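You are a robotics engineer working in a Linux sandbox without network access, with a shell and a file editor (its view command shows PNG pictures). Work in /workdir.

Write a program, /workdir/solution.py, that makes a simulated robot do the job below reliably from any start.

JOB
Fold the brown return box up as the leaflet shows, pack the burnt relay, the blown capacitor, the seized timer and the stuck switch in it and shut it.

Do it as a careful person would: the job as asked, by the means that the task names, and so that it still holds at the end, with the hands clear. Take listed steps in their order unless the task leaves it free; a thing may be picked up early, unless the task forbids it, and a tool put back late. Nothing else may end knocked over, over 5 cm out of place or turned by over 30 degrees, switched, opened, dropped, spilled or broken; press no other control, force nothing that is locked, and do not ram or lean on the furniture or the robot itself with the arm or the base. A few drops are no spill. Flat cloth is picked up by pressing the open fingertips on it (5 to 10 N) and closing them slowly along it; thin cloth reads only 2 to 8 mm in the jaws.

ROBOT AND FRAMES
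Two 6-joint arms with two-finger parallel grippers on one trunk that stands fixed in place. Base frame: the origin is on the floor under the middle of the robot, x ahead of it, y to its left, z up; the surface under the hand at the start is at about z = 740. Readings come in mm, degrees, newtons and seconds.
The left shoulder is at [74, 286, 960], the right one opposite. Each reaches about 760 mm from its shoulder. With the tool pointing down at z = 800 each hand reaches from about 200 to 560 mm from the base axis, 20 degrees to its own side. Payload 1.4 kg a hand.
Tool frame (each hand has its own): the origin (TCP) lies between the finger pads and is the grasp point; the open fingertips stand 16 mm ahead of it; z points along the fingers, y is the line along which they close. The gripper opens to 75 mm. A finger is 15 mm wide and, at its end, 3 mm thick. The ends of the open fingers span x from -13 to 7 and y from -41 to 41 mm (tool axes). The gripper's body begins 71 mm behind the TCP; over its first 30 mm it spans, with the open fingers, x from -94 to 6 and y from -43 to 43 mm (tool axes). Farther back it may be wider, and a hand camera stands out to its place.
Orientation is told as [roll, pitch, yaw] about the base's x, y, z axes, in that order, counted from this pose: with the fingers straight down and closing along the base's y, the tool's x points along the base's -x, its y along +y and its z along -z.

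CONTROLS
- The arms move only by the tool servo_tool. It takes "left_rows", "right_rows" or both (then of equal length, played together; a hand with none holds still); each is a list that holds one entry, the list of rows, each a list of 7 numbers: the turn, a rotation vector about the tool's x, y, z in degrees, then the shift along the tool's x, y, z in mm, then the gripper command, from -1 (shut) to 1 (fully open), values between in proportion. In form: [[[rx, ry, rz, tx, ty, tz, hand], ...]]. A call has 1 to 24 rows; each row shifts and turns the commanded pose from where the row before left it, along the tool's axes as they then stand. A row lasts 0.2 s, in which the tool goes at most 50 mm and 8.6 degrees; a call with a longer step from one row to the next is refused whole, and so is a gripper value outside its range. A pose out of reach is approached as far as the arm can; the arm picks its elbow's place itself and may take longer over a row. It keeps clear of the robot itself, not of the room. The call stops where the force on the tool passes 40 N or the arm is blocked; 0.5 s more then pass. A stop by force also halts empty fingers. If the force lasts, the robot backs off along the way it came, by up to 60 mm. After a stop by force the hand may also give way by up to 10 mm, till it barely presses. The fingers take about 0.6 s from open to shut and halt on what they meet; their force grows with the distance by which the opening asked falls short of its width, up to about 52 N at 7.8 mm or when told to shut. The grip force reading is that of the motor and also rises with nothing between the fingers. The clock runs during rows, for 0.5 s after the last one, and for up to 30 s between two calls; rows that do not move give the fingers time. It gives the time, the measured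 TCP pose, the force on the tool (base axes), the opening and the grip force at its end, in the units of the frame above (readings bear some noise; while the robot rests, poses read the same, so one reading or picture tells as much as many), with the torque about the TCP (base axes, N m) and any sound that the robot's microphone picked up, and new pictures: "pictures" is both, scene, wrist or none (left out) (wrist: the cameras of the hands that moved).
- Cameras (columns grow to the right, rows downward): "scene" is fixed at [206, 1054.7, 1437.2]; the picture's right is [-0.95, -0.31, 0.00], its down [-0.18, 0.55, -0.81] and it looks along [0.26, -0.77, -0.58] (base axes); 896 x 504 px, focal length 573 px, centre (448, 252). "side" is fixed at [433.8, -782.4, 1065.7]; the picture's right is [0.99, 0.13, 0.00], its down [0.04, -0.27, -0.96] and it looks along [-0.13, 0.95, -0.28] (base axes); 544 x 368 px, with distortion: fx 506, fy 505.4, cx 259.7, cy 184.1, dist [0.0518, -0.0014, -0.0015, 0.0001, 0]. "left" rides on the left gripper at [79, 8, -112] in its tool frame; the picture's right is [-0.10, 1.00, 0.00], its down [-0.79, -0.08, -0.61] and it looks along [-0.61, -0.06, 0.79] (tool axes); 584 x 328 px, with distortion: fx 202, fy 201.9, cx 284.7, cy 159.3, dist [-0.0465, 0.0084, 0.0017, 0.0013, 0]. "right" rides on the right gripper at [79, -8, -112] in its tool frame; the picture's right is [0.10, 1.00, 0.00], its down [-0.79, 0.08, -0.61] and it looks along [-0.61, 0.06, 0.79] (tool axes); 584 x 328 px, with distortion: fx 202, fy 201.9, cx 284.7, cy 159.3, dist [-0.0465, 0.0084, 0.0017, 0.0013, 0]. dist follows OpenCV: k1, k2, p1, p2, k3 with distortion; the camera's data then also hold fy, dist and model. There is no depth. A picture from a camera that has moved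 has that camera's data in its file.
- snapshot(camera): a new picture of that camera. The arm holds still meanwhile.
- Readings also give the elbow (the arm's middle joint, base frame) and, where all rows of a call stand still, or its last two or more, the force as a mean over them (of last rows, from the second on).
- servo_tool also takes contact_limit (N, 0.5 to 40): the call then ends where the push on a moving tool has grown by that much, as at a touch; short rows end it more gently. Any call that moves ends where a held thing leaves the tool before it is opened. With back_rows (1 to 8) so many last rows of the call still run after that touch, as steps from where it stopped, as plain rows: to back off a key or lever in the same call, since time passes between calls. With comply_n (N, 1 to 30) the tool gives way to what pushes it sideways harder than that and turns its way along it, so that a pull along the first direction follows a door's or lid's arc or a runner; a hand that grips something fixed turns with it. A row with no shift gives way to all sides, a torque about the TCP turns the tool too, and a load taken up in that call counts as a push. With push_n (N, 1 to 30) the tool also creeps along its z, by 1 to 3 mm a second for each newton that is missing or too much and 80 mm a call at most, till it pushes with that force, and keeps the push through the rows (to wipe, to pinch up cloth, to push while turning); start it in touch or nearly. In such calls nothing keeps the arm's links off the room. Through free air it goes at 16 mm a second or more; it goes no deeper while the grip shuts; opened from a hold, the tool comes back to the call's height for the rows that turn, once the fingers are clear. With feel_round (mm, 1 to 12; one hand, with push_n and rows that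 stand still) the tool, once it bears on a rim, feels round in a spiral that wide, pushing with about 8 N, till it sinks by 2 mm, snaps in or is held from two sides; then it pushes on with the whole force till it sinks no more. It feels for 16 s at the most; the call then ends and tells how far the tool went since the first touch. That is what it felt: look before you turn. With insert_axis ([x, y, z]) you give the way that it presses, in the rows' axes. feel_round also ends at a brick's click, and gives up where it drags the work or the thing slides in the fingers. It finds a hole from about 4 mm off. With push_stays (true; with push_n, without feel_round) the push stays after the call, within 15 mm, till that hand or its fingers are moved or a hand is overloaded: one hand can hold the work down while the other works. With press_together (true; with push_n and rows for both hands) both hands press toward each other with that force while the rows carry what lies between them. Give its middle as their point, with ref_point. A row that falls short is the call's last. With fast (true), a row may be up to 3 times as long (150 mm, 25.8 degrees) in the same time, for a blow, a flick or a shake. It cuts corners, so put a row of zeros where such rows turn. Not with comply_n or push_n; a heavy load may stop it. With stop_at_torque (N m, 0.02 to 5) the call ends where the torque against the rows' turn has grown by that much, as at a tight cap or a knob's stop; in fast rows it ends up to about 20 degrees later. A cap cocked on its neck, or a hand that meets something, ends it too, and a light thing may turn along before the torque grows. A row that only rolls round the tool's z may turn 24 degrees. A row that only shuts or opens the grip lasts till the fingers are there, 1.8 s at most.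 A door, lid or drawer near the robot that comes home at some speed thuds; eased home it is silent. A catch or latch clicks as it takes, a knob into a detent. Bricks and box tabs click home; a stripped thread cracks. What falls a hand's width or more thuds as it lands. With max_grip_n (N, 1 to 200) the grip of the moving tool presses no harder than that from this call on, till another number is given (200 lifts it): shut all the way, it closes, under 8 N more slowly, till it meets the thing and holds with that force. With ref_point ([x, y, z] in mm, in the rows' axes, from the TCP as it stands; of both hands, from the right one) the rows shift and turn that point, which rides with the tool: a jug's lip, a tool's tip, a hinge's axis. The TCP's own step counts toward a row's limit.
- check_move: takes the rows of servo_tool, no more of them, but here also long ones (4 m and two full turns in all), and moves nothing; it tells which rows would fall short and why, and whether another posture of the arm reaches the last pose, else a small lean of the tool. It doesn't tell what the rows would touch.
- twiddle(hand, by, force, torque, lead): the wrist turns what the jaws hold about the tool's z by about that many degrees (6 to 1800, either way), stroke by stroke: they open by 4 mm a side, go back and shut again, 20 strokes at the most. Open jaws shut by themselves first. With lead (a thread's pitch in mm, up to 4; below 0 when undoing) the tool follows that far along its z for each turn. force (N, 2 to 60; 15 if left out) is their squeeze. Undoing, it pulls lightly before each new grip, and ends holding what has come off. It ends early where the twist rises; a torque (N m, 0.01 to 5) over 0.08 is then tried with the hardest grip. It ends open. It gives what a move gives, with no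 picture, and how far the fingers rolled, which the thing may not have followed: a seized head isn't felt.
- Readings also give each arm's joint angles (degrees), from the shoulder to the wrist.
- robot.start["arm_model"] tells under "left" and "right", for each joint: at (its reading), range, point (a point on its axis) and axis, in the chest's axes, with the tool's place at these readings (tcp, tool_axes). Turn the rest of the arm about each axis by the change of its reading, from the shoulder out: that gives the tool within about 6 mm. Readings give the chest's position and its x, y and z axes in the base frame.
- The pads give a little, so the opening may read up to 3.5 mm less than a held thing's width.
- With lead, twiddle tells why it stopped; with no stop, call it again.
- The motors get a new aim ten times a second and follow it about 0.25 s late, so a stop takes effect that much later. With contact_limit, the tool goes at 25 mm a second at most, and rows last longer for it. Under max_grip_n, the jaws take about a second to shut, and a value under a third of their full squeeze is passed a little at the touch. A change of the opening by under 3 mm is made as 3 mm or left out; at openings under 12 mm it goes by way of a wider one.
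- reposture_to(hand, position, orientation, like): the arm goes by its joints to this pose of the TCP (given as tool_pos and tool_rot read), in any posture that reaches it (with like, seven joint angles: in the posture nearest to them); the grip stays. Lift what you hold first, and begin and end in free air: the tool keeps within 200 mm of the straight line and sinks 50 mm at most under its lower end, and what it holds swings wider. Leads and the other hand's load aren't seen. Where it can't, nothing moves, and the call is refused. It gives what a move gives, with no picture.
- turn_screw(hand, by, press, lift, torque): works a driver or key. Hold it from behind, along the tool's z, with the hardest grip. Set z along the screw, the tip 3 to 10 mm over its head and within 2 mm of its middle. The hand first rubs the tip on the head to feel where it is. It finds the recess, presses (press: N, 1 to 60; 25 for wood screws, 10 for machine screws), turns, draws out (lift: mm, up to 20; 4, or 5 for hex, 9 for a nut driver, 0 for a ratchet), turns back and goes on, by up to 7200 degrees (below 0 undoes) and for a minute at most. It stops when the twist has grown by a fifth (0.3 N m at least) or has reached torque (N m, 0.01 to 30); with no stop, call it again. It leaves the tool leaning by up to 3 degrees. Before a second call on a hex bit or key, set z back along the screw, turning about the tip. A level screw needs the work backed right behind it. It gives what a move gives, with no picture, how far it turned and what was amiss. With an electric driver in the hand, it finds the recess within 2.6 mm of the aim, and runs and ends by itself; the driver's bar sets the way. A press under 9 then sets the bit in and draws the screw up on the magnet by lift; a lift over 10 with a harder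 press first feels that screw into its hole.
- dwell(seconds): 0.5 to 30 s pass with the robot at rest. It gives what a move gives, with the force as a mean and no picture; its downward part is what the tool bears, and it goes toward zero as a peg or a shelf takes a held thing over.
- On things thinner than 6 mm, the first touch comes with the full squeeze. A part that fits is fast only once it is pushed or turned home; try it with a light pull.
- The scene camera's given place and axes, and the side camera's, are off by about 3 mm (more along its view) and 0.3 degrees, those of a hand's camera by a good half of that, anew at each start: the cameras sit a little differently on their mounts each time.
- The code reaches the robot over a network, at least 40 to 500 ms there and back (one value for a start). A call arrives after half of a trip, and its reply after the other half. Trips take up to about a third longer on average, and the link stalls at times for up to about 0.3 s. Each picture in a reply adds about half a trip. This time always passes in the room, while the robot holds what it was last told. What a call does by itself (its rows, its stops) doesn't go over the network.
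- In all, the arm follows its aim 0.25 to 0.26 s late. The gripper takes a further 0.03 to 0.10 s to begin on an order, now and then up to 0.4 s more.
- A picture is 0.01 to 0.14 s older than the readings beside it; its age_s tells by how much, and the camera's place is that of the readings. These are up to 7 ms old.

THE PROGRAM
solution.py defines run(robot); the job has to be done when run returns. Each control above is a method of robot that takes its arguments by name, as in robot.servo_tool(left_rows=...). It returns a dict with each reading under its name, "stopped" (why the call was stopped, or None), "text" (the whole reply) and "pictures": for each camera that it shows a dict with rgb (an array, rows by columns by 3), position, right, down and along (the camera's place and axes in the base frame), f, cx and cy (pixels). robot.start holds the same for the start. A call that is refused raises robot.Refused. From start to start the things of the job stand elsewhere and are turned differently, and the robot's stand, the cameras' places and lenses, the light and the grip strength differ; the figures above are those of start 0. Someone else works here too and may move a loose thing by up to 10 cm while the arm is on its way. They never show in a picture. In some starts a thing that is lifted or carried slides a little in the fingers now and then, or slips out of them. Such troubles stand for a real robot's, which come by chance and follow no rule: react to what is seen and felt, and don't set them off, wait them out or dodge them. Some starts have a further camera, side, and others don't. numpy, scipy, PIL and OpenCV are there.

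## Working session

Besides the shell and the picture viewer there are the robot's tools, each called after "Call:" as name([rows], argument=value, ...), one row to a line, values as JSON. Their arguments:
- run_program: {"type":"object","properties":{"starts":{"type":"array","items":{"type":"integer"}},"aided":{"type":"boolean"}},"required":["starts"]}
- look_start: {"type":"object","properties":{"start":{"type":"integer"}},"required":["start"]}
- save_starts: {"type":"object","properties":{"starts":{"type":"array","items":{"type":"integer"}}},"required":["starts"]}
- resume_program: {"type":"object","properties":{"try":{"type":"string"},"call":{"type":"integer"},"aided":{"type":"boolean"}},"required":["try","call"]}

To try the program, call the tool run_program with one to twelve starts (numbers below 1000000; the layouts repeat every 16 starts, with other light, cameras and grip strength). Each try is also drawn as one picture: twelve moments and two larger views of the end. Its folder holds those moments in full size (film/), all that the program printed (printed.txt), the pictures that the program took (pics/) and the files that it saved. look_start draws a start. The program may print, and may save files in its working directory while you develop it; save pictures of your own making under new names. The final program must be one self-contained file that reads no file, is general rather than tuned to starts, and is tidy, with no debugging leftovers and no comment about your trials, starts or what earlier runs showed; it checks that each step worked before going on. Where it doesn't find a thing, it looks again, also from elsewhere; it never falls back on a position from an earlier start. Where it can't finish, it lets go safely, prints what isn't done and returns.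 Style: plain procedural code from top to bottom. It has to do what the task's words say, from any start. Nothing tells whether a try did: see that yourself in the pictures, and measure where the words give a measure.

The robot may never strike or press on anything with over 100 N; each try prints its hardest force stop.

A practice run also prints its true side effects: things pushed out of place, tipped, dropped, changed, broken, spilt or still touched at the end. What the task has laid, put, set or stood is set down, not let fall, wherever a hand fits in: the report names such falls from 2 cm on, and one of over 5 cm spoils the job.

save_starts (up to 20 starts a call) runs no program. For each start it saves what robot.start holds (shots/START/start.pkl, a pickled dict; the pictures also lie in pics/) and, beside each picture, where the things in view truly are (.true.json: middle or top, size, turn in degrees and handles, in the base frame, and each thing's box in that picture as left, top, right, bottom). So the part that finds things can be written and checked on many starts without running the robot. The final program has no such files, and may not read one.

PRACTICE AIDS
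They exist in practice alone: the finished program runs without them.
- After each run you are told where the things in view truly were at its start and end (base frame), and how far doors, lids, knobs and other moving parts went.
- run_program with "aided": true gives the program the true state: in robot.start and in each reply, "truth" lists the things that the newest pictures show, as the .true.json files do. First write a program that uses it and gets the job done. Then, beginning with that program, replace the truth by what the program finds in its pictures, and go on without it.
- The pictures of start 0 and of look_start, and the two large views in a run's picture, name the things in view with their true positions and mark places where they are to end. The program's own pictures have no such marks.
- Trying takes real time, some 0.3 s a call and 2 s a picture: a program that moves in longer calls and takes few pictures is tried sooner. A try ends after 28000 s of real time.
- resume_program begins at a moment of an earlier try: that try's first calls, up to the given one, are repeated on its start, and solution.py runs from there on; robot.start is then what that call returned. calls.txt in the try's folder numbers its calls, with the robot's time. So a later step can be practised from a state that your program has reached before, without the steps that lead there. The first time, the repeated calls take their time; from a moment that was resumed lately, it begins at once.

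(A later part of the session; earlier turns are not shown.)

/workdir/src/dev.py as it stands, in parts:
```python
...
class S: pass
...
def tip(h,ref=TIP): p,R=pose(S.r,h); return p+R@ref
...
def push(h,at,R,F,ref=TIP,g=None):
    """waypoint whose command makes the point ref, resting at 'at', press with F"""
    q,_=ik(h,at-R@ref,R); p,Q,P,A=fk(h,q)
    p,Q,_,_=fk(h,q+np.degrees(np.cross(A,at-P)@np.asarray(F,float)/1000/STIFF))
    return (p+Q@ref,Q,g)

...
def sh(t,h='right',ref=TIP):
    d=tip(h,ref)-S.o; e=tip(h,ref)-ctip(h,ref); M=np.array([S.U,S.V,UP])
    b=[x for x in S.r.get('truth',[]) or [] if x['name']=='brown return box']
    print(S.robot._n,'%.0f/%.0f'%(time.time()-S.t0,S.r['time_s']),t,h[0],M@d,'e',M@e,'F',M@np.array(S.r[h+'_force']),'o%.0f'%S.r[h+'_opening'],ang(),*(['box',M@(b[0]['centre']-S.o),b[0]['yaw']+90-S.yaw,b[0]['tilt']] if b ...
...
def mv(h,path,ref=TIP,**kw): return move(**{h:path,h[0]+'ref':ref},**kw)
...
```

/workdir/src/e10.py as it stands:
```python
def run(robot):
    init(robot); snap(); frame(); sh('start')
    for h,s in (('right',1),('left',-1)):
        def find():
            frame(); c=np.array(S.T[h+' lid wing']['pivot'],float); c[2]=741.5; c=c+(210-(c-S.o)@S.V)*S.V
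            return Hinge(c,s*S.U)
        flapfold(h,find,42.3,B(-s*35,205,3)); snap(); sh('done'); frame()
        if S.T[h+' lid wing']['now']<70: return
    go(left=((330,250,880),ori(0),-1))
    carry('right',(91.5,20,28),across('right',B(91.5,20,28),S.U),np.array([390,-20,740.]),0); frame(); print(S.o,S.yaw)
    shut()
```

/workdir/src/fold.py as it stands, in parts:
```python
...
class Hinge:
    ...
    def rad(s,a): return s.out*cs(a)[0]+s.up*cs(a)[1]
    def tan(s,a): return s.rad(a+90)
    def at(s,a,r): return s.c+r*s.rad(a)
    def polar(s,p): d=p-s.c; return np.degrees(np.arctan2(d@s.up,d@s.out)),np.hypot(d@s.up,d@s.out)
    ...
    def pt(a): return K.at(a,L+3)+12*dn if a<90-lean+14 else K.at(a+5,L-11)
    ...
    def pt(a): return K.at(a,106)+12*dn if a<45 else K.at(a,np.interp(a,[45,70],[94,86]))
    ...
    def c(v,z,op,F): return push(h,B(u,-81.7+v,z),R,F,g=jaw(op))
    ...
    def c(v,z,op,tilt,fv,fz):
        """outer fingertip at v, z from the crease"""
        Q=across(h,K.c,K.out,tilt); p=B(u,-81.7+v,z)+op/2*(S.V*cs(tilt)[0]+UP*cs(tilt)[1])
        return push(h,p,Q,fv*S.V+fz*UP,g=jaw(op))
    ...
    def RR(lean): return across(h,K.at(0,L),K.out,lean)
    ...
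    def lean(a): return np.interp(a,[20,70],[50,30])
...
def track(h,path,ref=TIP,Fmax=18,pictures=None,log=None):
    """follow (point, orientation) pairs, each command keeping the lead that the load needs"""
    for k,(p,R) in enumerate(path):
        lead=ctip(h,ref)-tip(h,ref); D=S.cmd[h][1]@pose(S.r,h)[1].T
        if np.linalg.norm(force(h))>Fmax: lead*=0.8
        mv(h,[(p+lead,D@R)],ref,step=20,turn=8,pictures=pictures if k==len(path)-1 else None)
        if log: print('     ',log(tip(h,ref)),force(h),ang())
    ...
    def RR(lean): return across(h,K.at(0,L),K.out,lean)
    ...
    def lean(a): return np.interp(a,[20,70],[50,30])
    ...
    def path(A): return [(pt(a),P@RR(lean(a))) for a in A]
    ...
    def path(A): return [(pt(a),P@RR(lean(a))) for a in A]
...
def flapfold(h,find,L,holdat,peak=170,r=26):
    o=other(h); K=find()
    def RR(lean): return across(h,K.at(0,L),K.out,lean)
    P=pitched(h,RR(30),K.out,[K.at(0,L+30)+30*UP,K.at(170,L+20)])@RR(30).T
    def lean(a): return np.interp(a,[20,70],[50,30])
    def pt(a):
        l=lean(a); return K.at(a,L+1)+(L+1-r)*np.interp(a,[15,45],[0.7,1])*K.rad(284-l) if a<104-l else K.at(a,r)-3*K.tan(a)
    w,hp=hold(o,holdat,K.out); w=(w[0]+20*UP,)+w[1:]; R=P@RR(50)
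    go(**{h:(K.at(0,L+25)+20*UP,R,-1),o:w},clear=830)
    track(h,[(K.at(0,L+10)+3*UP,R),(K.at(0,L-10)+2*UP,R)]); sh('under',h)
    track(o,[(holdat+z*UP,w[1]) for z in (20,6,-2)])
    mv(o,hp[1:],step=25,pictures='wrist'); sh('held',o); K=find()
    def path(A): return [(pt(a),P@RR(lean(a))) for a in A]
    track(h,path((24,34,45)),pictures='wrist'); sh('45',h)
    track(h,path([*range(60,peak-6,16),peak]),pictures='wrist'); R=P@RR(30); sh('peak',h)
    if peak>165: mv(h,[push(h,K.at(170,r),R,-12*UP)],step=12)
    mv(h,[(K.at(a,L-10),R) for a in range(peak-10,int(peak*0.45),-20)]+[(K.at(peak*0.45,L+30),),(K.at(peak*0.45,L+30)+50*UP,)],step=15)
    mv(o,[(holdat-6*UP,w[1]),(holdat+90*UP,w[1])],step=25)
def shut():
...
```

```bash
cd /workdir; cat > solution.py <<'EOF'
import time
def run(robot):
    t=time.time(); print('begin %.0f'%(t%10000))
    def lap(s):
        nonlocal t
        print(s,'%.1f'%(time.time()-t),r.get('time_s'),end=' | '); t=time.time()
    for k in range(6): r=robot.servo_tool(left_rows=[[[0,0,0,0,(-1)**k*5,0,1]]])
    lap('6 short')
    for k in range(2): r=robot.servo_tool(left_rows=[[[0,0,0,0,(-1)**k*2,0,1]]*24])
    lap('2 long')
    for k in range(2): r=robot.snapshot(camera='scene')
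    lap('2 scene')
    for k in range(2): r=robot.snapshot(camera='left')
    lap('2 wrist')
    for k in range(4): r=robot.servo_tool(left_rows=[[[0,0,0,0,(-1)**k*5,0,1]]])
    lap('4 short'); print('end %.0f'%(t%10000))
EOF
```

```text
(no output)
```

Call:
run_program(starts=[8,24,40,56], aided=true)

```text
start 8: the program ran to its end; ended at 20 s after 16 calls; force stops 0; side effects: none; picture: runs/041_start8/film.png
truly, at the start (base frame, mm): brown return box middle [312.0, 97.0, 741.0], turned -94.0 degrees; burnt relay middle [457.0, -112.0, 750.0], turned 40.0 degrees; brown return box inside top [314.0, 97.0, 743.0], turned -94.0 degrees; blown capacitor middle [372.0, -146.0, 750.0], turned 150.0 degrees; seized timer middle [378.0, -219.0, 751.0], turned -89.0 degrees; stuck switch middle [259.0, -134.0, 750.0], turned 139.0 degrees; brown return box left side middle [321.0, 213.0, 741.0], turned to 0.0 degrees (shut 90.0, open 0.0); brown return box back wall middle [418.0, 89.0, 741.0], turned to -0.0 degrees (shut 90.0, open 0.0); brown return box front wall middle [206.0, 106.0, 741.0], turned to -0.0 degrees (shut 90.0, open 0.0); brown return box right side middle [303.0, -18.0, 741.0], turned to 0.0 degrees (shut 90.0, open 0.0); brown return box wall top middle [178.0, 108.0, 741.0], turned to -0.0 degrees (shut 90.0, open 0.0); brown return box left back ear middle [426.0, 205.0, 741.0], turned to 0.0 degrees (shut 90.0, open 0.0); brown return box left front ear middle [214.0, 221.0, 741.0], turned to -0.0 degrees (shut 90.0, open 0.0); brown return box inner wall middle [151.0, 110.0, 741.0], turned to -0.0 degrees (shut 90.0, open 0.0); brown return box right back ear middle [409.0, -26.0, 741.0], turned to 0.0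 degrees (shut 90.0, open 0.0); brown return box right front ear middle [196.0, -10.0, 741.0], turned to -0.0 degrees (shut 90.0, open 0.0)
truly, at the end (base frame, mm): brown return box middle [312.0, 97.0, 741.0], turned -94.0 degrees; burnt relay middle [457.0, -112.0, 750.0], turned 40.0 degrees; brown return box inside top [314.0, 97.0, 743.0], turned -94.0 degrees; blown capacitor middle [372.0, -146.0, 750.0], turned 150.0 degrees; seized timer middle [378.0, -219.0, 751.0], turned -89.0 degrees; stuck switch middle [259.0, -134.0, 750.0], turned 139.0 degrees; brown return box left side middle [321.0, 213.0, 741.0], turned to 0.0 degrees (shut 90.0, open 0.0); brown return box back wall middle [418.0, 89.0, 741.0], turned to -0.0 degrees (shut 90.0, open 0.0); brown return box front wall middle [206.0, 106.0, 741.0], turned to -0.0 degrees (shut 90.0, open 0.0); brown return box right side middle [303.0, -18.0, 741.0], turned to 0.0 degrees (shut 90.0, open 0.0); brown return box wall top middle [178.0, 108.0, 741.0], turned to -0.0 degrees (shut 90.0, open 0.0); brown return box left back ear middle [426.0, 205.0, 741.0], turned to 0.0 degrees (shut 90.0, open 0.0); brown return box left front ear middle [214.0, 221.0, 741.0], turned to -0.0 degrees (shut 90.0, open 0.0); brown return box inner wall middle [151.0, 110.0, 741.0], turned to -0.0 degrees (shut 90.0, open 0.0); brown return box right back ear middle [409.0, -26.0, 741.0], turned to 0.0 degrees (shut 90.0, open 0.0); brown return box right front ear middle [196.0, -10.0, 741.0], turned to -0.0 degrees (shut 90.0, open 0.0)
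truly, parts that move: brown return box left side turns from 90 (shut) to 0 (open) degrees: 0 at the start, 0 to 0 on the way, 0 at the end; brown return box back wall turns from 90 (shut) to 0 (open) degrees: -0 at the start, -0 to -0 on the way, -0 at the end; brown return box front wall turns from 90 (shut) to 0 (open) degrees: -0 at the start, -0 to -0 on the way, -0 at the end; brown return box right side turns from 90 (shut) to 0 (open) degrees: 0 at the start, 0 to 0 on the way, 0 at the end; brown return box wall top turns from 90 (shut) to 0 (open) degrees: -0 at the start, -0 to -0 on the way, -0 at the end; brown return box left back ear turns from 90 (shut) to 0 (open) degrees: 0 at the start, 0 to 0 on the way, 0 at the end; brown return box left front ear turns from 90 (shut) to 0 (open) degrees: -0 at the start, -0 to -0 on the way, -0 at the end; brown return box inner wall turns from 90 (shut) to 0 (open) degrees: -0 at the start, -0 to -0 on the way, -0 at the end
begin 9494
6 short 14.1 4.8 | 2 long 32.2 15.6 | 2 scene 6.9 None | 2 wrist 4.9 None | 4 short 10.1 19.5 | end 9563

start 24: the program ran to its end; ended at 19 s after 16 calls; force stops 0; side effects: none; picture: runs/041_start24/film.png
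truly, at the start (base frame, mm): brown return box middle [312.0, 97.0, 741.0], turned -94.0 degrees; burnt relay middle [457.0, -112.0, 750.0], turned 40.0 degrees; brown return box inside top [314.0, 97.0, 743.0], turned -94.0 degrees; blown capacitor middle [372.0, -146.0, 750.0], turned 150.0 degrees; seized timer middle [378.0, -219.0, 751.0], turned -89.0 degrees; stuck switch middle [259.0, -134.0, 750.0], turned 139.0 degrees; brown return box back wall middle [418.0, 89.0, 741.0], turned to -0.0 degrees (shut 90.0, open 0.0); brown return box right side middle [303.0, -18.0, 741.0], turned to 0.0 degrees (shut 90.0, open 0.0); brown return box front wall middle [206.0, 106.0, 741.0], turned to -0.0 degrees (shut 90.0, open 0.0); brown return box left side middle [321.0, 213.0, 741.0], turned to 0.0 degrees (shut 90.0, open 0.0); brown return box right back ear middle [409.0, -26.0, 741.0], turned to 0.0 degrees (shut 90.0, open 0.0); brown return box wall top middle [178.0, 108.0, 741.0], turned to -0.0 degrees (shut 90.0, open 0.0); brown return box right front ear middle [196.0, -10.0, 741.0], turned to -0.0 degrees (shut 90.0, open 0.0); brown return box left back ear middle [426.0, 205.0, 741.0], turned to 0.0 degrees (shut 90.0, open 0.0); brown return box inner wall middle [151.0, 110.0, 741.0], turned to -0.0 degrees (shut 90.0, open 0.0); brown return box left front ear middle [214.0, 221.0, 741.0], turned to -0.0 degrees (shut 90.0, open 0.0)
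truly, at the end (base frame, mm): brown return box middle [312.0, 97.0, 741.0], turned -94.0 degrees; burnt relay middle [457.0, -112.0, 750.0], turned 40.0 degrees; brown return box inside top [314.0, 97.0, 743.0], turned -94.0 degrees; blown capacitor middle [372.0, -146.0, 750.0], turned 150.0 degrees; seized timer middle [378.0, -219.0, 751.0], turned -89.0 degrees; stuck switch middle [259.0, -134.0, 750.0], turned 139.0 degrees; brown return box back wall middle [418.0, 89.0, 741.0], turned to -0.0 degrees (shut 90.0, open 0.0); brown return box right side middle [303.0, -18.0, 741.0], turned to 0.0 degrees (shut 90.0, open 0.0); brown return box front wall middle [206.0, 106.0, 741.0], turned to -0.0 degrees (shut 90.0, open 0.0); brown return box left side middle [321.0, 213.0, 741.0], turned to 0.0 degrees (shut 90.0, open 0.0); brown return box right back ear middle [409.0, -26.0, 741.0], turned to 0.0 degrees (shut 90.0, open 0.0); brown return box wall top middle [178.0, 108.0, 741.0], turned to -0.0 degrees (shut 90.0, open 0.0); brown return box right front ear middle [196.0, -10.0, 741.0], turned to -0.0 degrees (shut 90.0, open 0.0); brown return box left back ear middle [426.0, 205.0, 741.0], turned to 0.0 degrees (shut 90.0, open 0.0); brown return box inner wall middle [151.0, 110.0, 741.0], turned to -0.0 degrees (shut 90.0, open 0.0); brown return box left front ear middle [214.0, 221.0, 741.0], turned to -0.0 degrees (shut 90.0, open 0.0)
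truly, parts that move: brown return box back wall turns from 90 (shut) to 0 (open) degrees: -0 at the start, -0 to -0 on the way, -0 at the end; brown return box right side turns from 90 (shut) to 0 (open) degrees: 0 at the start, 0 to 0 on the way, 0 at the end; brown return box front wall turns from 90 (shut) to 0 (open) degrees: -0 at the start, -0 to -0 on the way, -0 at the end; brown return box left side turns from 90 (shut) to 0 (open) degrees: 0 at the start, 0 to 0 on the way, 0 at the end; brown return box right back ear turns from 90 (shut) to 0 (open) degrees: 0 at the start, 0 to 0 on the way, 0 at the end; brown return box wall top turns from 90 (shut) to 0 (open) degrees: -0 at the start, -0 to -0 on the way, -0 at the end; brown return box right front ear turns from 90 (shut) to 0 (open) degrees: -0 at the start, -0 to -0 on the way, -0 at the end; brown return box left back ear turns from 90 (shut) to 0 (open) degrees: 0 at the start, 0 to 0 on the way, 0 at the end
begin 9494
6 short 13.3 4.5 | 2 long 31.3 15.3 | 2 scene 5.4 None | 2 wrist 3.9 None | 4 short 11.4 18.8 | end 9559

start 40: the program ran to its end; ended at 23 s after 16 calls; force stops 0; side effects: none; picture: runs/041_start40/film.png
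truly, at the start (base frame, mm): brown return box middle [312.0, 97.0, 741.0], turned -94.0 degrees; burnt relay middle [457.0, -112.0, 750.0], turned 40.0 degrees; brown return box inside top [314.0, 97.0, 743.0], turned -94.0 degrees; blown capacitor middle [372.0, -146.0, 750.0], turned 150.0 degrees; seized timer middle [378.0, -219.0, 751.0], turned -89.0 degrees; stuck switch middle [259.0, -134.0, 750.0], turned 139.0 degrees; brown return box back wall middle [418.0, 89.0, 741.0], turned to -0.0 degrees (shut 90.0, open 0.0); brown return box right side middle [303.0, -18.0, 741.0], turned to 0.0 degrees (shut 90.0, open 0.0); brown return box front wall middle [206.0, 106.0, 741.0], turned to -0.0 degrees (shut 90.0, open 0.0); brown return box left side middle [321.0, 213.0, 741.0], turned to 0.0 degrees (shut 90.0, open 0.0); brown return box wall top middle [178.0, 108.0, 741.0], turned to -0.0 degrees (shut 90.0, open 0.0); brown return box right back ear middle [409.0, -26.0, 741.0], turned to 0.0 degrees (shut 90.0, open 0.0); brown return box left back ear middle [426.0, 205.0, 741.0], turned to 0.0 degrees (shut 90.0, open 0.0); brown return box right front ear middle [196.0, -10.0, 741.0], turned to -0.0 degrees (shut 90.0, open 0.0); brown return box left front ear middle [214.0, 221.0, 741.0], turned to -0.0 degrees (shut 90.0, open 0.0); brown return box inner wall middle [151.0, 110.0, 741.0], turned to -0.0 degrees (shut 90.0, open 0.0)
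truly, at the end (base frame, mm): brown return box middle [312.0, 97.0, 741.0], turned -94.0 degrees; burnt relay middle [457.0, -112.0, 750.0], turned 40.0 degrees; brown return box inside top [314.0, 97.0, 743.0], turned -94.0 degrees; blown capacitor middle [372.0, -146.0, 750.0], turned 150.0 degrees; seized timer middle [378.0, -219.0, 751.0], turned -89.0 degrees; stuck switch middle [259.0, -134.0, 750.0], turned 139.0 degrees; brown return box back wall middle [418.0, 89.0, 741.0], turned to -0.0 degrees (shut 90.0, open 0.0); brown return box right side middle [303.0, -18.0, 741.0], turned to 0.0 degrees (shut 90.0, open 0.0); brown return box front wall middle [206.0, 106.0, 741.0], turned to -0.0 degrees (shut 90.0, open 0.0); brown return box left side middle [321.0, 213.0, 741.0], turned to 0.0 degrees (shut 90.0, open 0.0); brown return box wall top middle [178.0, 108.0, 741.0], turned to -0.0 degrees (shut 90.0, open 0.0); brown return box right back ear middle [409.0, -26.0, 741.0], turned to 0.0 degrees (shut 90.0, open 0.0); brown return box left back ear middle [426.0, 205.0, 741.0], turned to 0.0 degrees (shut 90.0, open 0.0); brown return box right front ear middle [196.0, -10.0, 741.0], turned to -0.0 degrees (shut 90.0, open 0.0); brown return box left front ear middle [214.0, 221.0, 741.0], turned to -0.0 degrees (shut 90.0, open 0.0); brown return box inner wall middle [151.0, 110.0, 741.0], turned to -0.0 degrees (shut 90.0, open 0.0)
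truly, parts that move: brown return box back wall turns from 90 (shut) to 0 (open) degrees: -0 at the start, -0 to -0 on the way, -0 at the end; brown return box right side turns from 90 (shut) to 0 (open) degrees: 0 at the start, 0 to 0 on the way, 0 at the end; brown return box front wall turns from 90 (shut) to 0 (open) degrees: -0 at the start, -0 to -0 on the way, -0 at the end; brown return box left side turns from 90 (shut) to 0 (open) degrees: 0 at the start, 0 to 0 on the way, 0 at the end; brown return box wall top turns from 90 (shut) to 0 (open) degrees: -0 at the start, -0 to -0 on the way, -0 at the end; brown return box right back ear turns from 90 (shut) to 0 (open) degrees: 0 at the start, 0 to 0 on the way, 0 at the end; brown return box left back ear turns from 90 (shut) to 0 (open) degrees: 0 at the start, 0 to 0 on the way, 0 at the end; brown return box right front ear turns from 90 (shut) to 0 (open) degrees: -0 at the start, -0 to -0 on the way, -0 at the end
begin 9496
6 short 19.1 6.1 | 2 long 35.1 17.3 | 2 scene 7.8 None | 2 wrist 5.5 None | 4 short 13.1 23.3 | end 9576

start 56: the program ran to its end; ended at 20 s after 16 calls; force stops 0; side effects: none; picture: runs/041_start56/film.png
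truly, at the start (base frame, mm): brown return box middle [312.0, 97.0, 741.0], turned -94.0 degrees; burnt relay middle [457.0, -112.0, 750.0], turned 40.0 degrees; brown return box inside top [314.0, 97.0, 743.0], turned -94.0 degrees; blown capacitor middle [372.0, -146.0, 750.0], turned 150.0 degrees; seized timer middle [378.0, -219.0, 751.0], turned -89.0 degrees; stuck switch middle [259.0, -134.0, 750.0], turned 139.0 degrees; brown return box back wall middle [418.0, 89.0, 741.0], turned to -0.0 degrees (shut 90.0, open 0.0); brown return box front wall middle [206.0, 106.0, 741.0], turned to -0.0 degrees (shut 90.0, open 0.0); brown return box left side middle [321.0, 213.0, 741.0], turned to 0.0 degrees (shut 90.0, open 0.0); brown return box right side middle [303.0, -18.0, 741.0], turned to 0.0 degrees (shut 90.0, open 0.0); brown return box wall top middle [178.0, 108.0, 741.0], turned to -0.0 degrees (shut 90.0, open 0.0); brown return box left back ear middle [426.0, 205.0, 741.0], turned to 0.0 degrees (shut 90.0, open 0.0); brown return box right back ear middle [409.0, -26.0, 741.0], turned to 0.0 degrees (shut 90.0, open 0.0); brown return box left front ear middle [214.0, 221.0, 741.0], turned to -0.0 degrees (shut 90.0, open 0.0); brown return box right front ear middle [196.0, -10.0, 741.0], turned to -0.0 degrees (shut 90.0, open 0.0); brown return box inner wall middle [151.0, 110.0, 741.0], turned to -0.0 degrees (shut 90.0, open 0.0)
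truly, at the end (base frame, mm): brown return box middle [312.0, 97.0, 741.0], turned -94.0 degrees; burnt relay middle [457.0, -112.0, 750.0], turned 40.0 degrees; brown return box inside top [314.0, 97.0, 743.0], turned -94.0 degrees; blown capacitor middle [372.0, -146.0, 750.0], turned 150.0 degrees; seized timer middle [378.0, -219.0, 751.0], turned -89.0 degrees; stuck switch middle [259.0, -134.0, 750.0], turned 139.0 degrees; brown return box back wall middle [418.0, 89.0, 741.0], turned to -0.0 degrees (shut 90.0, open 0.0); brown return box front wall middle [206.0, 106.0, 741.0], turned to -0.0 degrees (shut 90.0, open 0.0); brown return box left side middle [321.0, 213.0, 741.0], turned to 0.0 degrees (shut 90.0, open 0.0); brown return box right side middle [303.0, -18.0, 741.0], turned to 0.0 degrees (shut 90.0, open 0.0); brown return box wall top middle [178.0, 108.0, 741.0], turned to -0.0 degrees (shut 90.0, open 0.0); brown return box left back ear middle [426.0, 205.0, 741.0], turned to 0.0 degrees (shut 90.0, open 0.0); brown return box left front ear middle [214.0, 221.0, 741.0], turned to -0.0 degrees (shut 90.0, open 0.0); brown return box right back ear middle [409.0, -26.0, 741.0], turned to 0.0 degrees (shut 90.0, open 0.0); brown return box right front ear middle [196.0, -10.0, 741.0], turned to -0.0 degrees (shut 90.0, open 0.0); brown return box inner wall middle [151.0, 110.0, 741.0], turned to -0.0 degrees (shut 90.0, open 0.0)
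truly, parts that move: brown return box back wall turns from 90 (shut) to 0 (open) degrees: -0 at the start, -0 to -0 on the way, -0 at the end; brown return box front wall turns from 90 (shut) to 0 (open) degrees: -0 at the start, -0 to -0 on the way, -0 at the end; brown return box left side turns from 90 (shut) to 0 (open) degrees: 0 at the start, 0 to 0 on the way, 0 at the end; brown return box right side turns from 90 (shut) to 0 (open) degrees: 0 at the start, 0 to 0 on the way, 0 at the end; brown return box wall top turns from 90 (shut) to 0 (open) degrees: -0 at the start, -0 to -0 on the way, -0 at the end; brown return box left back ear turns from 90 (shut) to 0 (open) degrees: 0 at the start, 0 to 0 on the way, 0 at the end; brown return box right back ear turns from 90 (shut) to 0 (open) degrees: 0 at the start, 0 to 0 on the way, 0 at the end; brown return box left front ear turns from 90 (shut) to 0 (open) degrees: -0 at the start, -0 to -0 on the way, -0 at the end
begin 9495
6 short 14.6 5.1 | 2 long 34.8 16.0 | 2 scene 6.6 None | 2 wrist 4.3 None | 4 short 11.6 20.1 | end 9567
```

```bash
nproc; uptime
```

```text
2
 17:39:55 up  8:36,  0 users,  load average: 0.05, 0.02, 0.00
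```

```bash
cd /workdir; sed -i 's/w,hp=hold(o,holdat,K.out); w=(w\[0\]+20\*UP,)+w\[1:\]; R=P@RR(50)/w,hp=hold(o,holdat,K.out,F=14,lean=26); w=(w[0]+20*UP,)+w[1:]; R=P@RR(50)/; s/mv(o,hp\[1:\],step=25,pictures=.wrist.); sh(.held.,o); K=find()/mv(o,hp[1:],step=12,pictures="wrist"); sh("held",o); K=find()/' src/fold.py; sed -i 's/B(-s\*35,205,3)/B(-s*5,205,3)/' src/e10.py; grep -n 'F=14\|"held"' src/fold.py; cat src/dev.py src/fold.py src/e10.py > solution.py
```

```text
273:    w,hp=hold(o,holdat,K.out,F=14,lean=26); w=(w[0]+20*UP,)+w[1:]; R=P@RR(50)
277:    mv(o,hp[1:],step=12,pictures="wrist"); sh("held",o); K=find()
```

Call:
resume_program(try="037_start8", call=323, aided=true)

```text
start 8: the program ran to its end; ended at 710 s after 23 calls; force stops 0; side effects: none; picture: runs/042_start8/film.png
truly, at the start (base frame, mm): brown return box middle [312.0, 97.0, 741.0], turned -94.0 degrees; burnt relay middle [457.0, -112.0, 750.0], turned 40.0 degrees; brown return box inside top [314.0, 97.0, 743.0], turned -94.0 degrees; blown capacitor middle [372.0, -146.0, 750.0], turned 150.0 degrees; seized timer middle [378.0, -219.0, 751.0], turned -89.0 degrees; stuck switch middle [259.0, -134.0, 750.0], turned 139.0 degrees; brown return box left side middle [321.0, 213.0, 741.0], turned to 0.0 degrees (shut 90.0, open 0.0); brown return box back wall middle [418.0, 89.0, 741.0], turned to -0.0 degrees (shut 90.0, open 0.0); brown return box front wall middle [206.0, 106.0, 741.0], turned to -0.0 degrees (shut 90.0, open 0.0); brown return box right side middle [303.0, -18.0, 741.0], turned to 0.0 degrees (shut 90.0, open 0.0); brown return box wall top middle [178.0, 108.0, 741.0], turned to -0.0 degrees (shut 90.0, open 0.0); brown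 return box left back ear middle [426.0, 205.0, 741.0], turned to 0.0 degrees (shut 90.0, open 0.0); brown return box left front ear middle [214.0, 221.0, 741.0], turned to -0.0 degrees (shut 90.0, open 0.0); brown return box inner wall middle [151.0, 110.0, 741.0], turned to -0.0 degrees (shut 90.0, open 0.0); brown return box right back ear middle [409.0, -26.0, 741.0], turned to 0.0 degrees (shut 90.0, open 0.0); brown return box right front ear middle [196.0, -10.0, 741.0], turned to -0.0 degrees (shut 90.0, open 0.0)
truly, at the end (base frame, mm): brown return box middle [316.0, -4.0, 741.0], turned -94.0 degrees; burnt relay middle [304.0, -444.0, 750.0], turned -35.0 degrees; brown return box inside top [318.0, -4.0, 743.0], turned -94.0 degrees; blown capacitor middle [381.0, -445.0, 750.0], turned 145.0 degrees; seized timer middle [469.0, -452.0, 751.0], turned 148.0 degrees; stuck switch middle [295.0, -361.0, 750.0], turned 153.0 degrees; brown return box lid middle [523.0, -17.0, 750.0], turned to 6.1 degrees (shut 90.0, open 0.0); brown return box lid flap middle [593.0, -21.0, 777.0], turned to 100.4 degrees (shut 90.0, open 0.0); brown return box right lid wing middle [518.0, -116.0, 764.0], turned to 47.9 degrees (shut 90.0, open 0.0); brown return box left lid wing middle [533.0, 89.0, 750.0], turned to 1.4 degrees (shut 90.0, open 0.0); brown return box back wall middle [422.0, -10.0, 742.0], turned to 0.0 degrees (shut 90.0, open 0.0); brown return box right back ear middle [398.0, -74.0, 766.0], turned to 74.5 degrees (shut 90.0, open 0.0); brown return box left back ear middle [400.0, 55.0, 766.0], turned to 86.6 degrees (shut 90.0, open 0.0); brown return box left side middle [322.0, 88.0, 766.0], turned to 90.5 degrees (shut 90.0, open 0.0);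 brown return box right side middle [311.0, -95.0, 766.0], turned to 89.1 degrees (shut 90.0, open 0.0); brown return box wall top middle [238.0, 1.0, 791.0], turned to 87.3 degrees (shut 90.0, open 0.0)
truly, parts that move: brown return box left side turns from 90 (shut) to 0 (open) degrees: 0 at the start, 0 to 90.5 on the way, 90.5 at the end; brown return box back wall turns from 90 (shut) to 0 (open) degrees: -0 at the start, -0 to 0.1 on the way, 0 at the end; brown return box front wall turns from 90 (shut) to 0 (open) degrees: -0 at the start, -0 to -0 on the way, -0 at the end; brown return box right side turns from 90 (shut) to 0 (open) degrees: 0 at the start, 0 to 89.1 on the way, 89.1 at the end; brown return box wall top turns from 90 (shut) to 0 (open) degrees: -0 at the start, -0 to 87.3 on the way, 87.3 at the end; brown return box left back ear turns from 90 (shut) to 0 (open) degrees: 0 at the start, 0 to 86.6 on the way, 86.6 at the end; brown return box left front ear turns from 90 (shut) to 0 (open) degrees: -0 at the start, -0 to -0 on the way, -0 at the end; brown return box inner wall turns from 90 (shut) to 0 (open) degrees: -0 at the start, -0 to 91.8 on the way, 91.8 at the end
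2 2/683 start r [ 27.1 180.  116.7] e [0. 0. 0.] F [ 0.5 -0.9 -0.8] o0 RBe=74 LBe=87 RS=89 LS=90 WT=87 LID=6 FL=100 box [0. 0. 1.] 0.0 0
   pitched right 0
   pitched left 16
5 18/688 under r [119.2 210.7   3.8] e [-1.1  3.2  8.1] F [ 0.2  0.1 -0.3] o0 RBe=74 LBe=87 RS=89 LS=90 IW=92 LID=6 FL=100 box [-1.8 -2.2  1. ] 1.0 0
9 44/692 held l [ -6.1 206.1   3.3] e [38.2 52.7 71. ] F [ 1.3  2.4 12.3] o0 RBe=74 LBe=87 RS=89 LS=90 IW=92 LID=4 RW=8 FL=100 box [-1.9 -1.2 10. ] 1.0 4
12 60/695 45 r [123.6 210.5   4.7] e [ 30.9   5.4 -21.8] F [ 6.6 -1.7 -1.9] o0 RBe=74 LBe=87 RS=89 LS=90 IW=92 LID=4 RW=10 FL=100 box [ 0.  0. 10.] 0.0 4
20 103/702 peak r [ 62.  210.4   9.1] e [0.3 1.5 8.4] F [ 1.3 -2.   0.2] o0 RBe=74 LBe=87 RS=89 LS=90 IW=92 LID=4 RW=48 FL=100 box [-1.  -0.1 10. ] 0.0 4
24 142/710 done r [102.2 209.  122.3] e [-1.4 -1.   0.5] F [-0.4 -1.5 -0.7] o0 RBe=74 LBe=87 RS=89 LS=90 WT=87 LID=6 RW=48 FL=100 box [ 0.1 -1.   1. ] 0.0 0
```

```bash
cd /workdir; cut -c1-170 runs/042_start8/printed.txt | head -24
```

```text
2 2/683 start r [ 27.1 180.  116.7] e [0. 0. 0.] F [ 0.5 -0.9 -0.8] o0 RBe=74 LBe=87 RS=89 LS=90 WT=87 LID=6 FL=100 box [0. 0. 1.] 0.0 0
   pitched right 0
   pitched left 16
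5 18/688 under r [119.2 210.7   3.8] e [-1.1  3.2  8.1] F [ 0.2  0.1 -0.3] o0 RBe=74 LBe=87 RS=89 LS=90 IW=92 LID=6 FL=100 box [-1.8 -2.2  1. ] 1.0 0
9 44/692 held l [ -6.1 206.1   3.3] e [38.2 52.7 71. ] F [ 1.3  2.4 12.3] o0 RBe=74 LBe=87 RS=89 LS=90 IW=92 LID=4 RW=8 FL=100 box [-1.9 -1.2 10. ] 1.0 4
12 60/695 45 r [123.6 210.5   4.7] e [ 30.9   5.4 -21.8] F [ 6.6 -1.7 -1.9] o0 RBe=74 LBe=87 RS=89 LS=90 IW=92 LID=4 RW=10 FL=100 box [ 0.  0. 10.] 0.0 4
20 103/702 peak r [ 62.  210.4   9.1] e [0.3 1.5 8.4] F [ 1.3 -2.   0.2] o0 RBe=74 LBe=87 RS=89 LS=90 IW=92 LID=4 RW=48 FL=100 box [-1.  -0.1 10. ] 0.0 4
24 142/710 done r [102.2 209.  122.3] e [-1.4 -1.   0.5] F [-0.4 -1.5 -0.7] o0 RBe=74 LBe=87 RS=89 LS=90 WT=87 LID=6 RW=48 FL=100 box [ 0.1 -1.   1. ] 0.0 0
```

```bash
cd /workdir; python3 - <<'EOF'
s=open('src/fold.py').read()
a="""    track(h,path((24,34,45)),pictures='wrist'); sh('45',h)
    track(h,path([*range(60,peak-6,16),peak]),pictures='wrist'); R=P@RR(30); sh('peak',h)
"""
b="""    M=0.16
    for A in ((15,25,35,45),(57,70,85),(100,115,130),(145,158,peak)):
        mv(h,[push(h,pt(a),P@RR(lean(a)),M*1000/(L if a<60 else r)*K.tan(a)-np.interp(a,[0,40,70],[4,4,0])*K.rad(a)) for a in A],step=14,turn=8,pictures='wrist')
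        lag=(pt(A[-1])-tip(h))@K.tan(A[-1]); sh('M=%.2f lag=%.1f'%(M,lag),h); M=np.clip(M+lag*0.004,0.05,0.35)
    R=P@RR(30)
"""
assert a in s
open('src/fold.py','w').write(s.replace(a,b))
EOF
cat src/dev.py src/fold.py src/e10.py > solution.py
```

```text
(no output)
```

Call:
resume_program(try="037_start8", call=323, aided=true)

```text
start 8: the program ran to its end; ended at 707 s after 16 calls; force stops 0; side effects: none; picture: runs/043_start8/film.png
truly, at the start (base frame, mm): brown return box middle [312.0, 97.0, 741.0], turned -94.0 degrees; burnt relay middle [457.0, -112.0, 750.0], turned 40.0 degrees; brown return box inside top [314.0, 97.0, 743.0], turned -94.0 degrees; blown capacitor middle [372.0, -146.0, 750.0], turned 150.0 degrees; seized timer middle [378.0, -219.0, 751.0], turned -89.0 degrees; stuck switch middle [259.0, -134.0, 750.0], turned 139.0 degrees; brown return box left side middle [321.0, 213.0, 741.0], turned to 0.0 degrees (shut 90.0, open 0.0); brown return box back wall middle [418.0, 89.0, 741.0], turned to -0.0 degrees (shut 90.0, open 0.0); brown return box front wall middle [206.0, 106.0, 741.0], turned to -0.0 degrees (shut 90.0, open 0.0); brown return box right side middle [303.0, -18.0, 741.0], turned to 0.0 degrees (shut 90.0, open 0.0); brown return box wall top middle [178.0, 108.0, 741.0], turned to -0.0 degrees (shut 90.0, open 0.0); brown return box left back ear middle [426.0, 205.0, 741.0], turned to 0.0 degrees (shut 90.0, open 0.0); brown return box left front ear middle [214.0, 221.0, 741.0], turned to -0.0 degrees (shut 90.0, open 0.0); brown return box inner wall middle [151.0, 110.0, 741.0], turned to -0.0 degrees (shut 90.0, open 0.0); brown return box right back ear middle [409.0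, -26.0, 741.0], turned to 0.0 degrees (shut 90.0, open 0.0); brown return box right front ear middle [196.0, -10.0, 741.0], turned to -0.0 degrees (shut 90.0, open 0.0)
truly, at the end (base frame, mm): brown return box middle [316.0, -5.0, 741.0], turned -94.0 degrees; burnt relay middle [304.0, -444.0, 750.0], turned -35.0 degrees; brown return box inside top [318.0, -5.0, 743.0], turned -94.0 degrees; blown capacitor middle [381.0, -445.0, 750.0], turned 145.0 degrees; seized timer middle [469.0, -452.0, 751.0], turned 148.0 degrees; stuck switch middle [295.0, -361.0, 750.0], turned 153.0 degrees; brown return box lid middle [522.0, -21.0, 750.0], turned to 6.1 degrees (shut 90.0, open 0.0); brown return box lid flap middle [592.0, -27.0, 777.0], turned to 100.4 degrees (shut 90.0, open 0.0); brown return box right lid wing middle [516.0, -121.0, 764.0], turned to 48.7 degrees (shut 90.0, open 0.0); brown return box left lid wing middle [534.0, 84.0, 751.0], turned to 1.4 degrees (shut 90.0, open 0.0); brown return box back wall middle [422.0, -14.0, 742.0], turned to 0.0 degrees (shut 90.0, open 0.0); brown return box left back ear middle [401.0, 52.0, 766.0], turned to 86.6 degrees (shut 90.0, open 0.0); brown return box right back ear middle [396.0, -77.0, 766.0], turned to 74.5 degrees (shut 90.0, open 0.0); brown return box left side middle [323.0, 86.0, 766.0], turned to 90.5 degrees (shut 90.0, open 0.0); brown return box right side middle [309.0, -97.0, 766.0], turned to 89.1 degrees (shut 90.0, open 0.0); brown return box wall top middle [238.0, 1.0, 791.0], turned to 87.3 degrees (shut 90.0, open 0.0)
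truly, parts that move: brown return box left side turns from 90 (shut) to 0 (open) degrees: 0 at the start, 0 to 90.5 on the way, 90.5 at the end; brown return box back wall turns from 90 (shut) to 0 (open) degrees: -0 at the start, -0 to 0.1 on the way, 0 at the end; brown return box front wall turns from 90 (shut) to 0 (open) degrees: -0 at the start, -0 to -0 on the way, -0 at the end; brown return box right side turns from 90 (shut) to 0 (open) degrees: 0 at the start, 0 to 89.1 on the way, 89.1 at the end; brown return box wall top turns from 90 (shut) to 0 (open) degrees: -0 at the start, -0 to 87.3 on the way, 87.3 at the end; brown return box left back ear turns from 90 (shut) to 0 (open) degrees: 0 at the start, 0 to 86.6 on the way, 86.6 at the end; brown return box left front ear turns from 90 (shut) to 0 (open) degrees: -0 at the start, -0 to -0 on the way, -0 at the end; brown return box inner wall turns from 90 (shut) to 0 (open) degrees: -0 at the start, -0 to 91.8 on the way, 91.8 at the end
2 3/683 start r [ 27.1 180.  116.7] e [0. 0. 0.] F [ 0.5 -0.9 -0.8] o0 RBe=74 LBe=87 RS=89 LS=90 WT=87 LID=6 FL=100 box [0. 0. 1.] 0.0 0
   pitched right 0
   pitched left 16
5 19/688 under r [122.2 211.    2. ] e [1.8 3.3 5.9] F [ 2.3  4.  -0.2] o0 RBe=74 LBe=87 RS=89 LS=90 IW=92 LID=6 FL=100 box [ 0.1 -1.   1. ] 0.0 0
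9 47/692 held l [ -6.5 204.9   2.6] e [37.7 51.5 70.2] F [-1.4 -2.2 12.7] o0 RBe=74 LBe=87 RS=89 LS=90 IW=92 LID=4 RW=13 FL=100 box [-0.9 -1.1 11. ] 0.0 4
10 59/694 M=0.16 lag=16.1 r [120.6 212.1   4. ] e [ 32.7   5.2 -24.5] F [ 7.   2.3 -4. ] o0 RBe=74 LBe=87 RS=89 LS=90 IW=92 LID=4 RW=14 FL=100 box [ 0.  0. 11.] 0.0 4
11 73/696 M=0.22 lag=-44.4 r [ 50.2 207.4  52.3] e [2.1 1.1 2.9] F [ 0.7 -5.1  1.3] o0 RBe=74 LBe=87 RS=89 LS=90 IW=92 LID=4 RW=49 FL=100 box [-0.1  1.  11. ] 0.0 4
12 84/698 M=0.05 lag=0.1 r [ 68.4 210.8  28.7] e [0.6 2.8 7.9] F [ 1.1 -1.   0.2] o0 RBe=74 LBe=87 RS=89 LS=90 IW=92 LID=4 RW=49 FL=100 box [-0.1  1.  10. ] 0.0 4
13 92/699 M=0.05 lag=2.0 r [ 63.4 210.7  10.8] e [-1.2  3.5  9.8] F [ 1.9 -5.2  1.7] o0 RBe=74 LBe=87 RS=89 LS=90 IW=92 LID=4 RW=49 FL=100 box [-0.1  1.  10. ] 0.0 4
17 136/707 done r [102.9 209.7 121.2] e [-1.2 -0.3 -0.6] F [-0.3 -0.5 -0.3] o0 RBe=74 LBe=87 RS=89 LS=90 WT=87 LID=6 RW=49 FL=100 box [ 0.1 -1.   1. ] 1.0 0
```

```bash
cd /workdir; cut -c1-170 runs/043_start8/printed.txt | head -24
```

```text
2 3/683 start r [ 27.1 180.  116.7] e [0. 0. 0.] F [ 0.5 -0.9 -0.8] o0 RBe=74 LBe=87 RS=89 LS=90 WT=87 LID=6 FL=100 box [0. 0. 1.] 0.0 0
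   pitched right 0
   pitched left 16
5 19/688 under r [122.2 211.    2. ] e [1.8 3.3 5.9] F [ 2.3  4.  -0.2] o0 RBe=74 LBe=87 RS=89 LS=90 IW=92 LID=6 FL=100 box [ 0.1 -1.   1. ] 0.0 0
9 47/692 held l [ -6.5 204.9   2.6] e [37.7 51.5 70.2] F [-1.4 -2.2 12.7] o0 RBe=74 LBe=87 RS=89 LS=90 IW=92 LID=4 RW=13 FL=100 box [-0.9 -1.1 11. ] 0.0 4
10 59/694 M=0.16 lag=16.1 r [120.6 212.1   4. ] e [ 32.7   5.2 -24.5] F [ 7.   2.3 -4. ] o0 RBe=74 LBe=87 RS=89 LS=90 IW=92 LID=4 RW=14 FL=100 box [ 0.  0. 11.] 0.0 4
11 73/696 M=0.22 lag=-44.4 r [ 50.2 207.4  52.3] e [2.1 1.1 2.9] F [ 0.7 -5.1  1.3] o0 RBe=74 LBe=87 RS=89 LS=90 IW=92 LID=4 RW=49 FL=100 box [-0.1  1.  11. ] 0.0 4
12 84/698 M=0.05 lag=0.1 r [ 68.4 210.8  28.7] e [0.6 2.8 7.9] F [ 1.1 -1.   0.2] o0 RBe=74 LBe=87 RS=89 LS=90 IW=92 LID=4 RW=49 FL=100 box [-0.1  1.  10. ] 0.0 4
13 92/699 M=0.05 lag=2.0 r [ 63.4 210.7  10.8] e [-1.2  3.5  9.8] F [ 1.9 -5.2  1.7] o0 RBe=74 LBe=87 RS=89 LS=90 IW=92 LID=4 RW=49 FL=100 box [-0.1  1.  10. ] 0.0 4
17 136/707 done r [102.9 209.7 121.2] e [-1.2 -0.3 -0.6] F [-0.3 -0.5 -0.3] o0 RBe=74 LBe=87 RS=89 LS=90 WT=87 LID=6 RW=49 FL=100 box [ 0.1 -1.   1. ] 1.0 0
```

```bash
cd /workdir; python3 - <<'EOF'
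s=open('src/fold.py').read()
i=s.rindex("    M=0.16\n"); j=s.rindex("    mv(o,[(holdat-6*UP")
b="""    def w_(a,T,N): return push(h,pt(a),P@RR(lean(a)),T*K.tan(a)-N*K.rad(a))
    for T in (5,6.5,8):
        mv(h,[w_(24,T,2)],step=14,pictures='wrist'); sh('break %.1f'%T,h)
        if tip(h)[2]>K.c[2]+10: break
    for k in range(2):
        mv(h,[w_(50,3.5,3),w_(62,3.5,5)],step=14,turn=8,pictures='wrist'); sh('seat',h); print('   polar',np.array(K.polar(tip(h))))
        mv(h,[w_(a,4.2,1.5) for a in (80,100,120)],step=14,turn=8,pictures='wrist'); sh('120',h); print('   polar',np.array(K.polar(tip(h))))
        R=P@RR(30)
        mv(h,[w_(140,4.5,0),w_(160,5,0),push(h,K.at(170,r),R,-11*UP)],step=14,turn=8,pictures='wrist'); sh('peak',h)
        ok=S.T[h+' lid wing']['now']>150
        mv(h,[(K.at(a,L-10),R) for a in (160,140,120,100,80)]+[(K.at(76,L+30),),(K.at(76,L+30)+40*UP,)],step=20)
        if ok: break
        mv(h,[(K.at(30,L+35),P@RR(45)),(K.at(10,L+10),),(K.at(20,r),)],step=20)
"""
open('src/fold.py','w').write(s[:i]+b+s[j:])
EOF
cat src/dev.py src/fold.py src/e10.py > solution.py
```

```text
(no output)
```

Call:
resume_program(try="037_start8", call=323, aided=true)

```text
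start 8: the program ran to its end; ended at 718 s after 22 calls; force stops 0; side effects: return box right dust is still touched; picture: runs/044_start8/film.png
truly, at the start (base frame, mm): brown return box middle [312.0, 97.0, 741.0], turned -94.0 degrees; burnt relay middle [457.0, -112.0, 750.0], turned 40.0 degrees; brown return box inside top [314.0, 97.0, 743.0], turned -94.0 degrees; blown capacitor middle [372.0, -146.0, 750.0], turned 150.0 degrees; seized timer middle [378.0, -219.0, 751.0], turned -89.0 degrees; stuck switch middle [259.0, -134.0, 750.0], turned 139.0 degrees; brown return box left side middle [321.0, 213.0, 741.0], turned to 0.0 degrees (shut 90.0, open 0.0); brown return box back wall middle [418.0, 89.0, 741.0], turned to -0.0 degrees (shut 90.0, open 0.0); brown return box front wall middle [206.0, 106.0, 741.0], turned to -0.0 degrees (shut 90.0, open 0.0); brown return box right side middle [303.0, -18.0, 741.0], turned to 0.0 degrees (shut 90.0, open 0.0); brown return box wall top middle [178.0, 108.0, 741.0], turned to -0.0 degrees (shut 90.0, open 0.0); brown return box left back ear middle [426.0, 205.0, 741.0], turned to 0.0 degrees (shut 90.0, open 0.0); brown return box left front ear middle [214.0, 221.0, 741.0], turned to -0.0 degrees (shut 90.0, open 0.0); brown return box inner wall middle [151.0, 110.0, 741.0], turned to -0.0 degrees (shut 90.0, open 0.0); brown return box right back ear middle [409.0, -26.0, 741.0], turned to 0.0 degrees (shut 90.0, open 0.0); brown return box right front ear middle [196.0, -10.0, 741.0], turned to -0.0 degrees (shut 90.0, open 0.0)
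truly, at the end (base frame, mm): brown return box middle [317.0, -3.0, 742.0], turned -94.0 degrees; burnt relay middle [304.0, -444.0, 750.0], turned -35.0 degrees; brown return box inside top [318.0, -3.0, 743.0], turned -94.0 degrees; blown capacitor middle [381.0, -445.0, 750.0], turned 145.0 degrees; seized timer middle [469.0, -452.0, 751.0], turned 148.0 degrees; stuck switch middle [295.0, -361.0, 750.0], turned 153.0 degrees; brown return box right lid wing middle [518.0, -123.0, 754.0], turned to 16.2 degrees (shut 90.0, open 0.0); brown return box lid middle [523.0, -18.0, 748.0], turned to 5.0 degrees (shut 90.0, open 0.0); brown return box lid flap middle [594.0, -23.0, 774.0], turned to 100.4 degrees (shut 90.0, open 0.0); brown return box left lid wing middle [534.0, 87.0, 749.0], turned to 1.4 degrees (shut 90.0, open 0.0); brown return box back wall middle [423.0, -11.0, 741.0], turned to 0.0 degrees (shut 90.0, open 0.0); brown return box right back ear middle [397.0, -75.0, 766.0], turned to 74.5 degrees (shut 90.0, open 0.0); brown return box left back ear middle [401.0, 55.0, 766.0], turned to 86.6 degrees (shut 90.0, open 0.0); brown return box right side middle [310.0, -95.0, 766.0], turned to 89.1 degrees (shut 90.0, open 0.0); brown return box left side middle [323.0, 88.0, 766.0], turned to 90.5 degrees (shut 90.0, open 0.0); brown return box wall top middle [238.0, 2.0, 791.0], turned to 87.3 degrees (shut 90.0, open 0.0)
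truly, parts that move: brown return box left side turns from 90 (shut) to 0 (open) degrees: 0 at the start, 0 to 90.5 on the way, 90.5 at the end; brown return box back wall turns from 90 (shut) to 0 (open) degrees: -0 at the start, -0 to 0.1 on the way, 0 at the end; brown return box front wall turns from 90 (shut) to 0 (open) degrees: -0 at the start, -0 to -0 on the way, -0 at the end; brown return box right side turns from 90 (shut) to 0 (open) degrees: 0 at the start, 0 to 89.1 on the way, 89.1 at the end; brown return box wall top turns from 90 (shut) to 0 (open) degrees: -0 at the start, -0 to 87.3 on the way, 87.3 at the end; brown return box left back ear turns from 90 (shut) to 0 (open) degrees: 0 at the start, 0 to 86.6 on the way, 86.6 at the end; brown return box left front ear turns from 90 (shut) to 0 (open) degrees: -0 at the start, -0 to -0 on the way, -0 at the end; brown return box inner wall turns from 90 (shut) to 0 (open) degrees: -0 at the start, -0 to 91.8 on the way, 91.8 at the end
2 2/683 start r [ 27.1 180.  116.7] e [0. 0. 0.] F [ 0.5 -0.9 -0.8] o0 RBe=74 LBe=87 RS=89 LS=90 WT=87 LID=6 FL=100 box [0. 0. 1.] 0.0 0
   pitched right 0
   pitched left 16
5 18/688 under r [119.4 209.5   2.2] e [-1.   1.9  6.2] F [ 0.3  1.1 -0.4] o0 RBe=74 LBe=87 RS=89 LS=90 IW=92 LID=6 FL=100 box [-0.8 -2.1  1. ] 1.0 0
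9 45/692 held l [ -7.5 203.9   2.9] e [36.7 50.4 70.5] F [-0.9 -1.6 13.2] o0 RBe=74 LBe=87 RS=89 LS=90 IW=92 LID=4 RW=11 FL=100 box [-1.9 -1.2 10. ] 1.0 4
10 55/694 break 5.0 r [121.8 208.8   9.4] e [ 23.6  -1.5 -25.3] F [ 5.6 -1.2 -3.7] o0 RBe=74 LBe=87 RS=89 LS=90 IW=92 LID=4 RW=19 FL=100 box [ 0.  0. 10.] 0.0 4
11 62/695 break 6.5 r [117.2 209.3  19.5] e [ 23.4  -1.5 -23.8] F [ 4.2  3.8 -3.9] o0 RBe=74 LBe=87 RS=89 LS=90 IW=92 LID=4 RW=34 FL=100 box [ 0.  0. 10.] 0.0 4
12 70/696 seat r [118.2 209.1  16. ] e [36.9  5.1 -5.9] F [8.3 2.6 0.8] o0 RBe=74 LBe=87 RS=89 LS=90 IW=92 LID=4 RW=31 FL=100 box [ 0.  0. 10.] 0.0 4
   polar [25.5 33.7]
13 80/698 120 r [115.  208.7  19.3] e [45.6  4.   3.3] F [10.8 -1.2  3.2] o0 RBe=74 LBe=87 RS=89 LS=90 IW=92 LID=4 RW=38 FL=100 box [ 0.  0. 10.] 0.0 4
   polar [33.2 32.5]
14 95/700 peak r [121.8 208.6  -0.8] e [34.5 17.1 41.9] F [ 9.3  2.7 14. ] o0 RBe=74 LBe=87 RS=89 LS=90 IW=92 LID=4 RW=10 FL=100 box [ 0.  0. 10.] 0.0 4
17 135/707 seat r [ 79.5 205.6  27.8] e [-1.8  1.7  5.9] F [-1.1  1.7 -1.6] o0 RBe=74 LBe=87 RS=89 LS=90 IW=92 LID=4 RW=16 FL=100 box [-1.  -0.1 10. ] 0.0 4
   polar [107.5  27.6]
18 144/708 120 r [ 68.  208.5  26.7] e [-1.3  3.8 10.7] F [ 0.2 -1.4  0.5] o0 RBe=74 LBe=87 RS=89 LS=90 IW=92 LID=4 RW=16 FL=100 box [-1.  -0.1 10. ] 0.0 4
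   polar [128.1  32.1]
19 156/710 peak r [ 67.5 206.3   1.4] e [-19.8  14.9  44. ] F [ 0.9 -1.   8.4] o0 RBe=74 LBe=87 RS=89 LS=90 IW=92 LID=4 RW=16 FL=100 box [-1.  -0.1 10. ] 0.0 4
23 201/718 done r [110.1 213.9  20.7] e [-2.2  3.9 10.3] F [ 0.5 -1.3  0.9] o0 RBe=74 LBe=87 RS=89 LS=90 WT=87 LID=5 RW=16 FL=100 box [-1.  -0.1  2. ] 0.0 0
```

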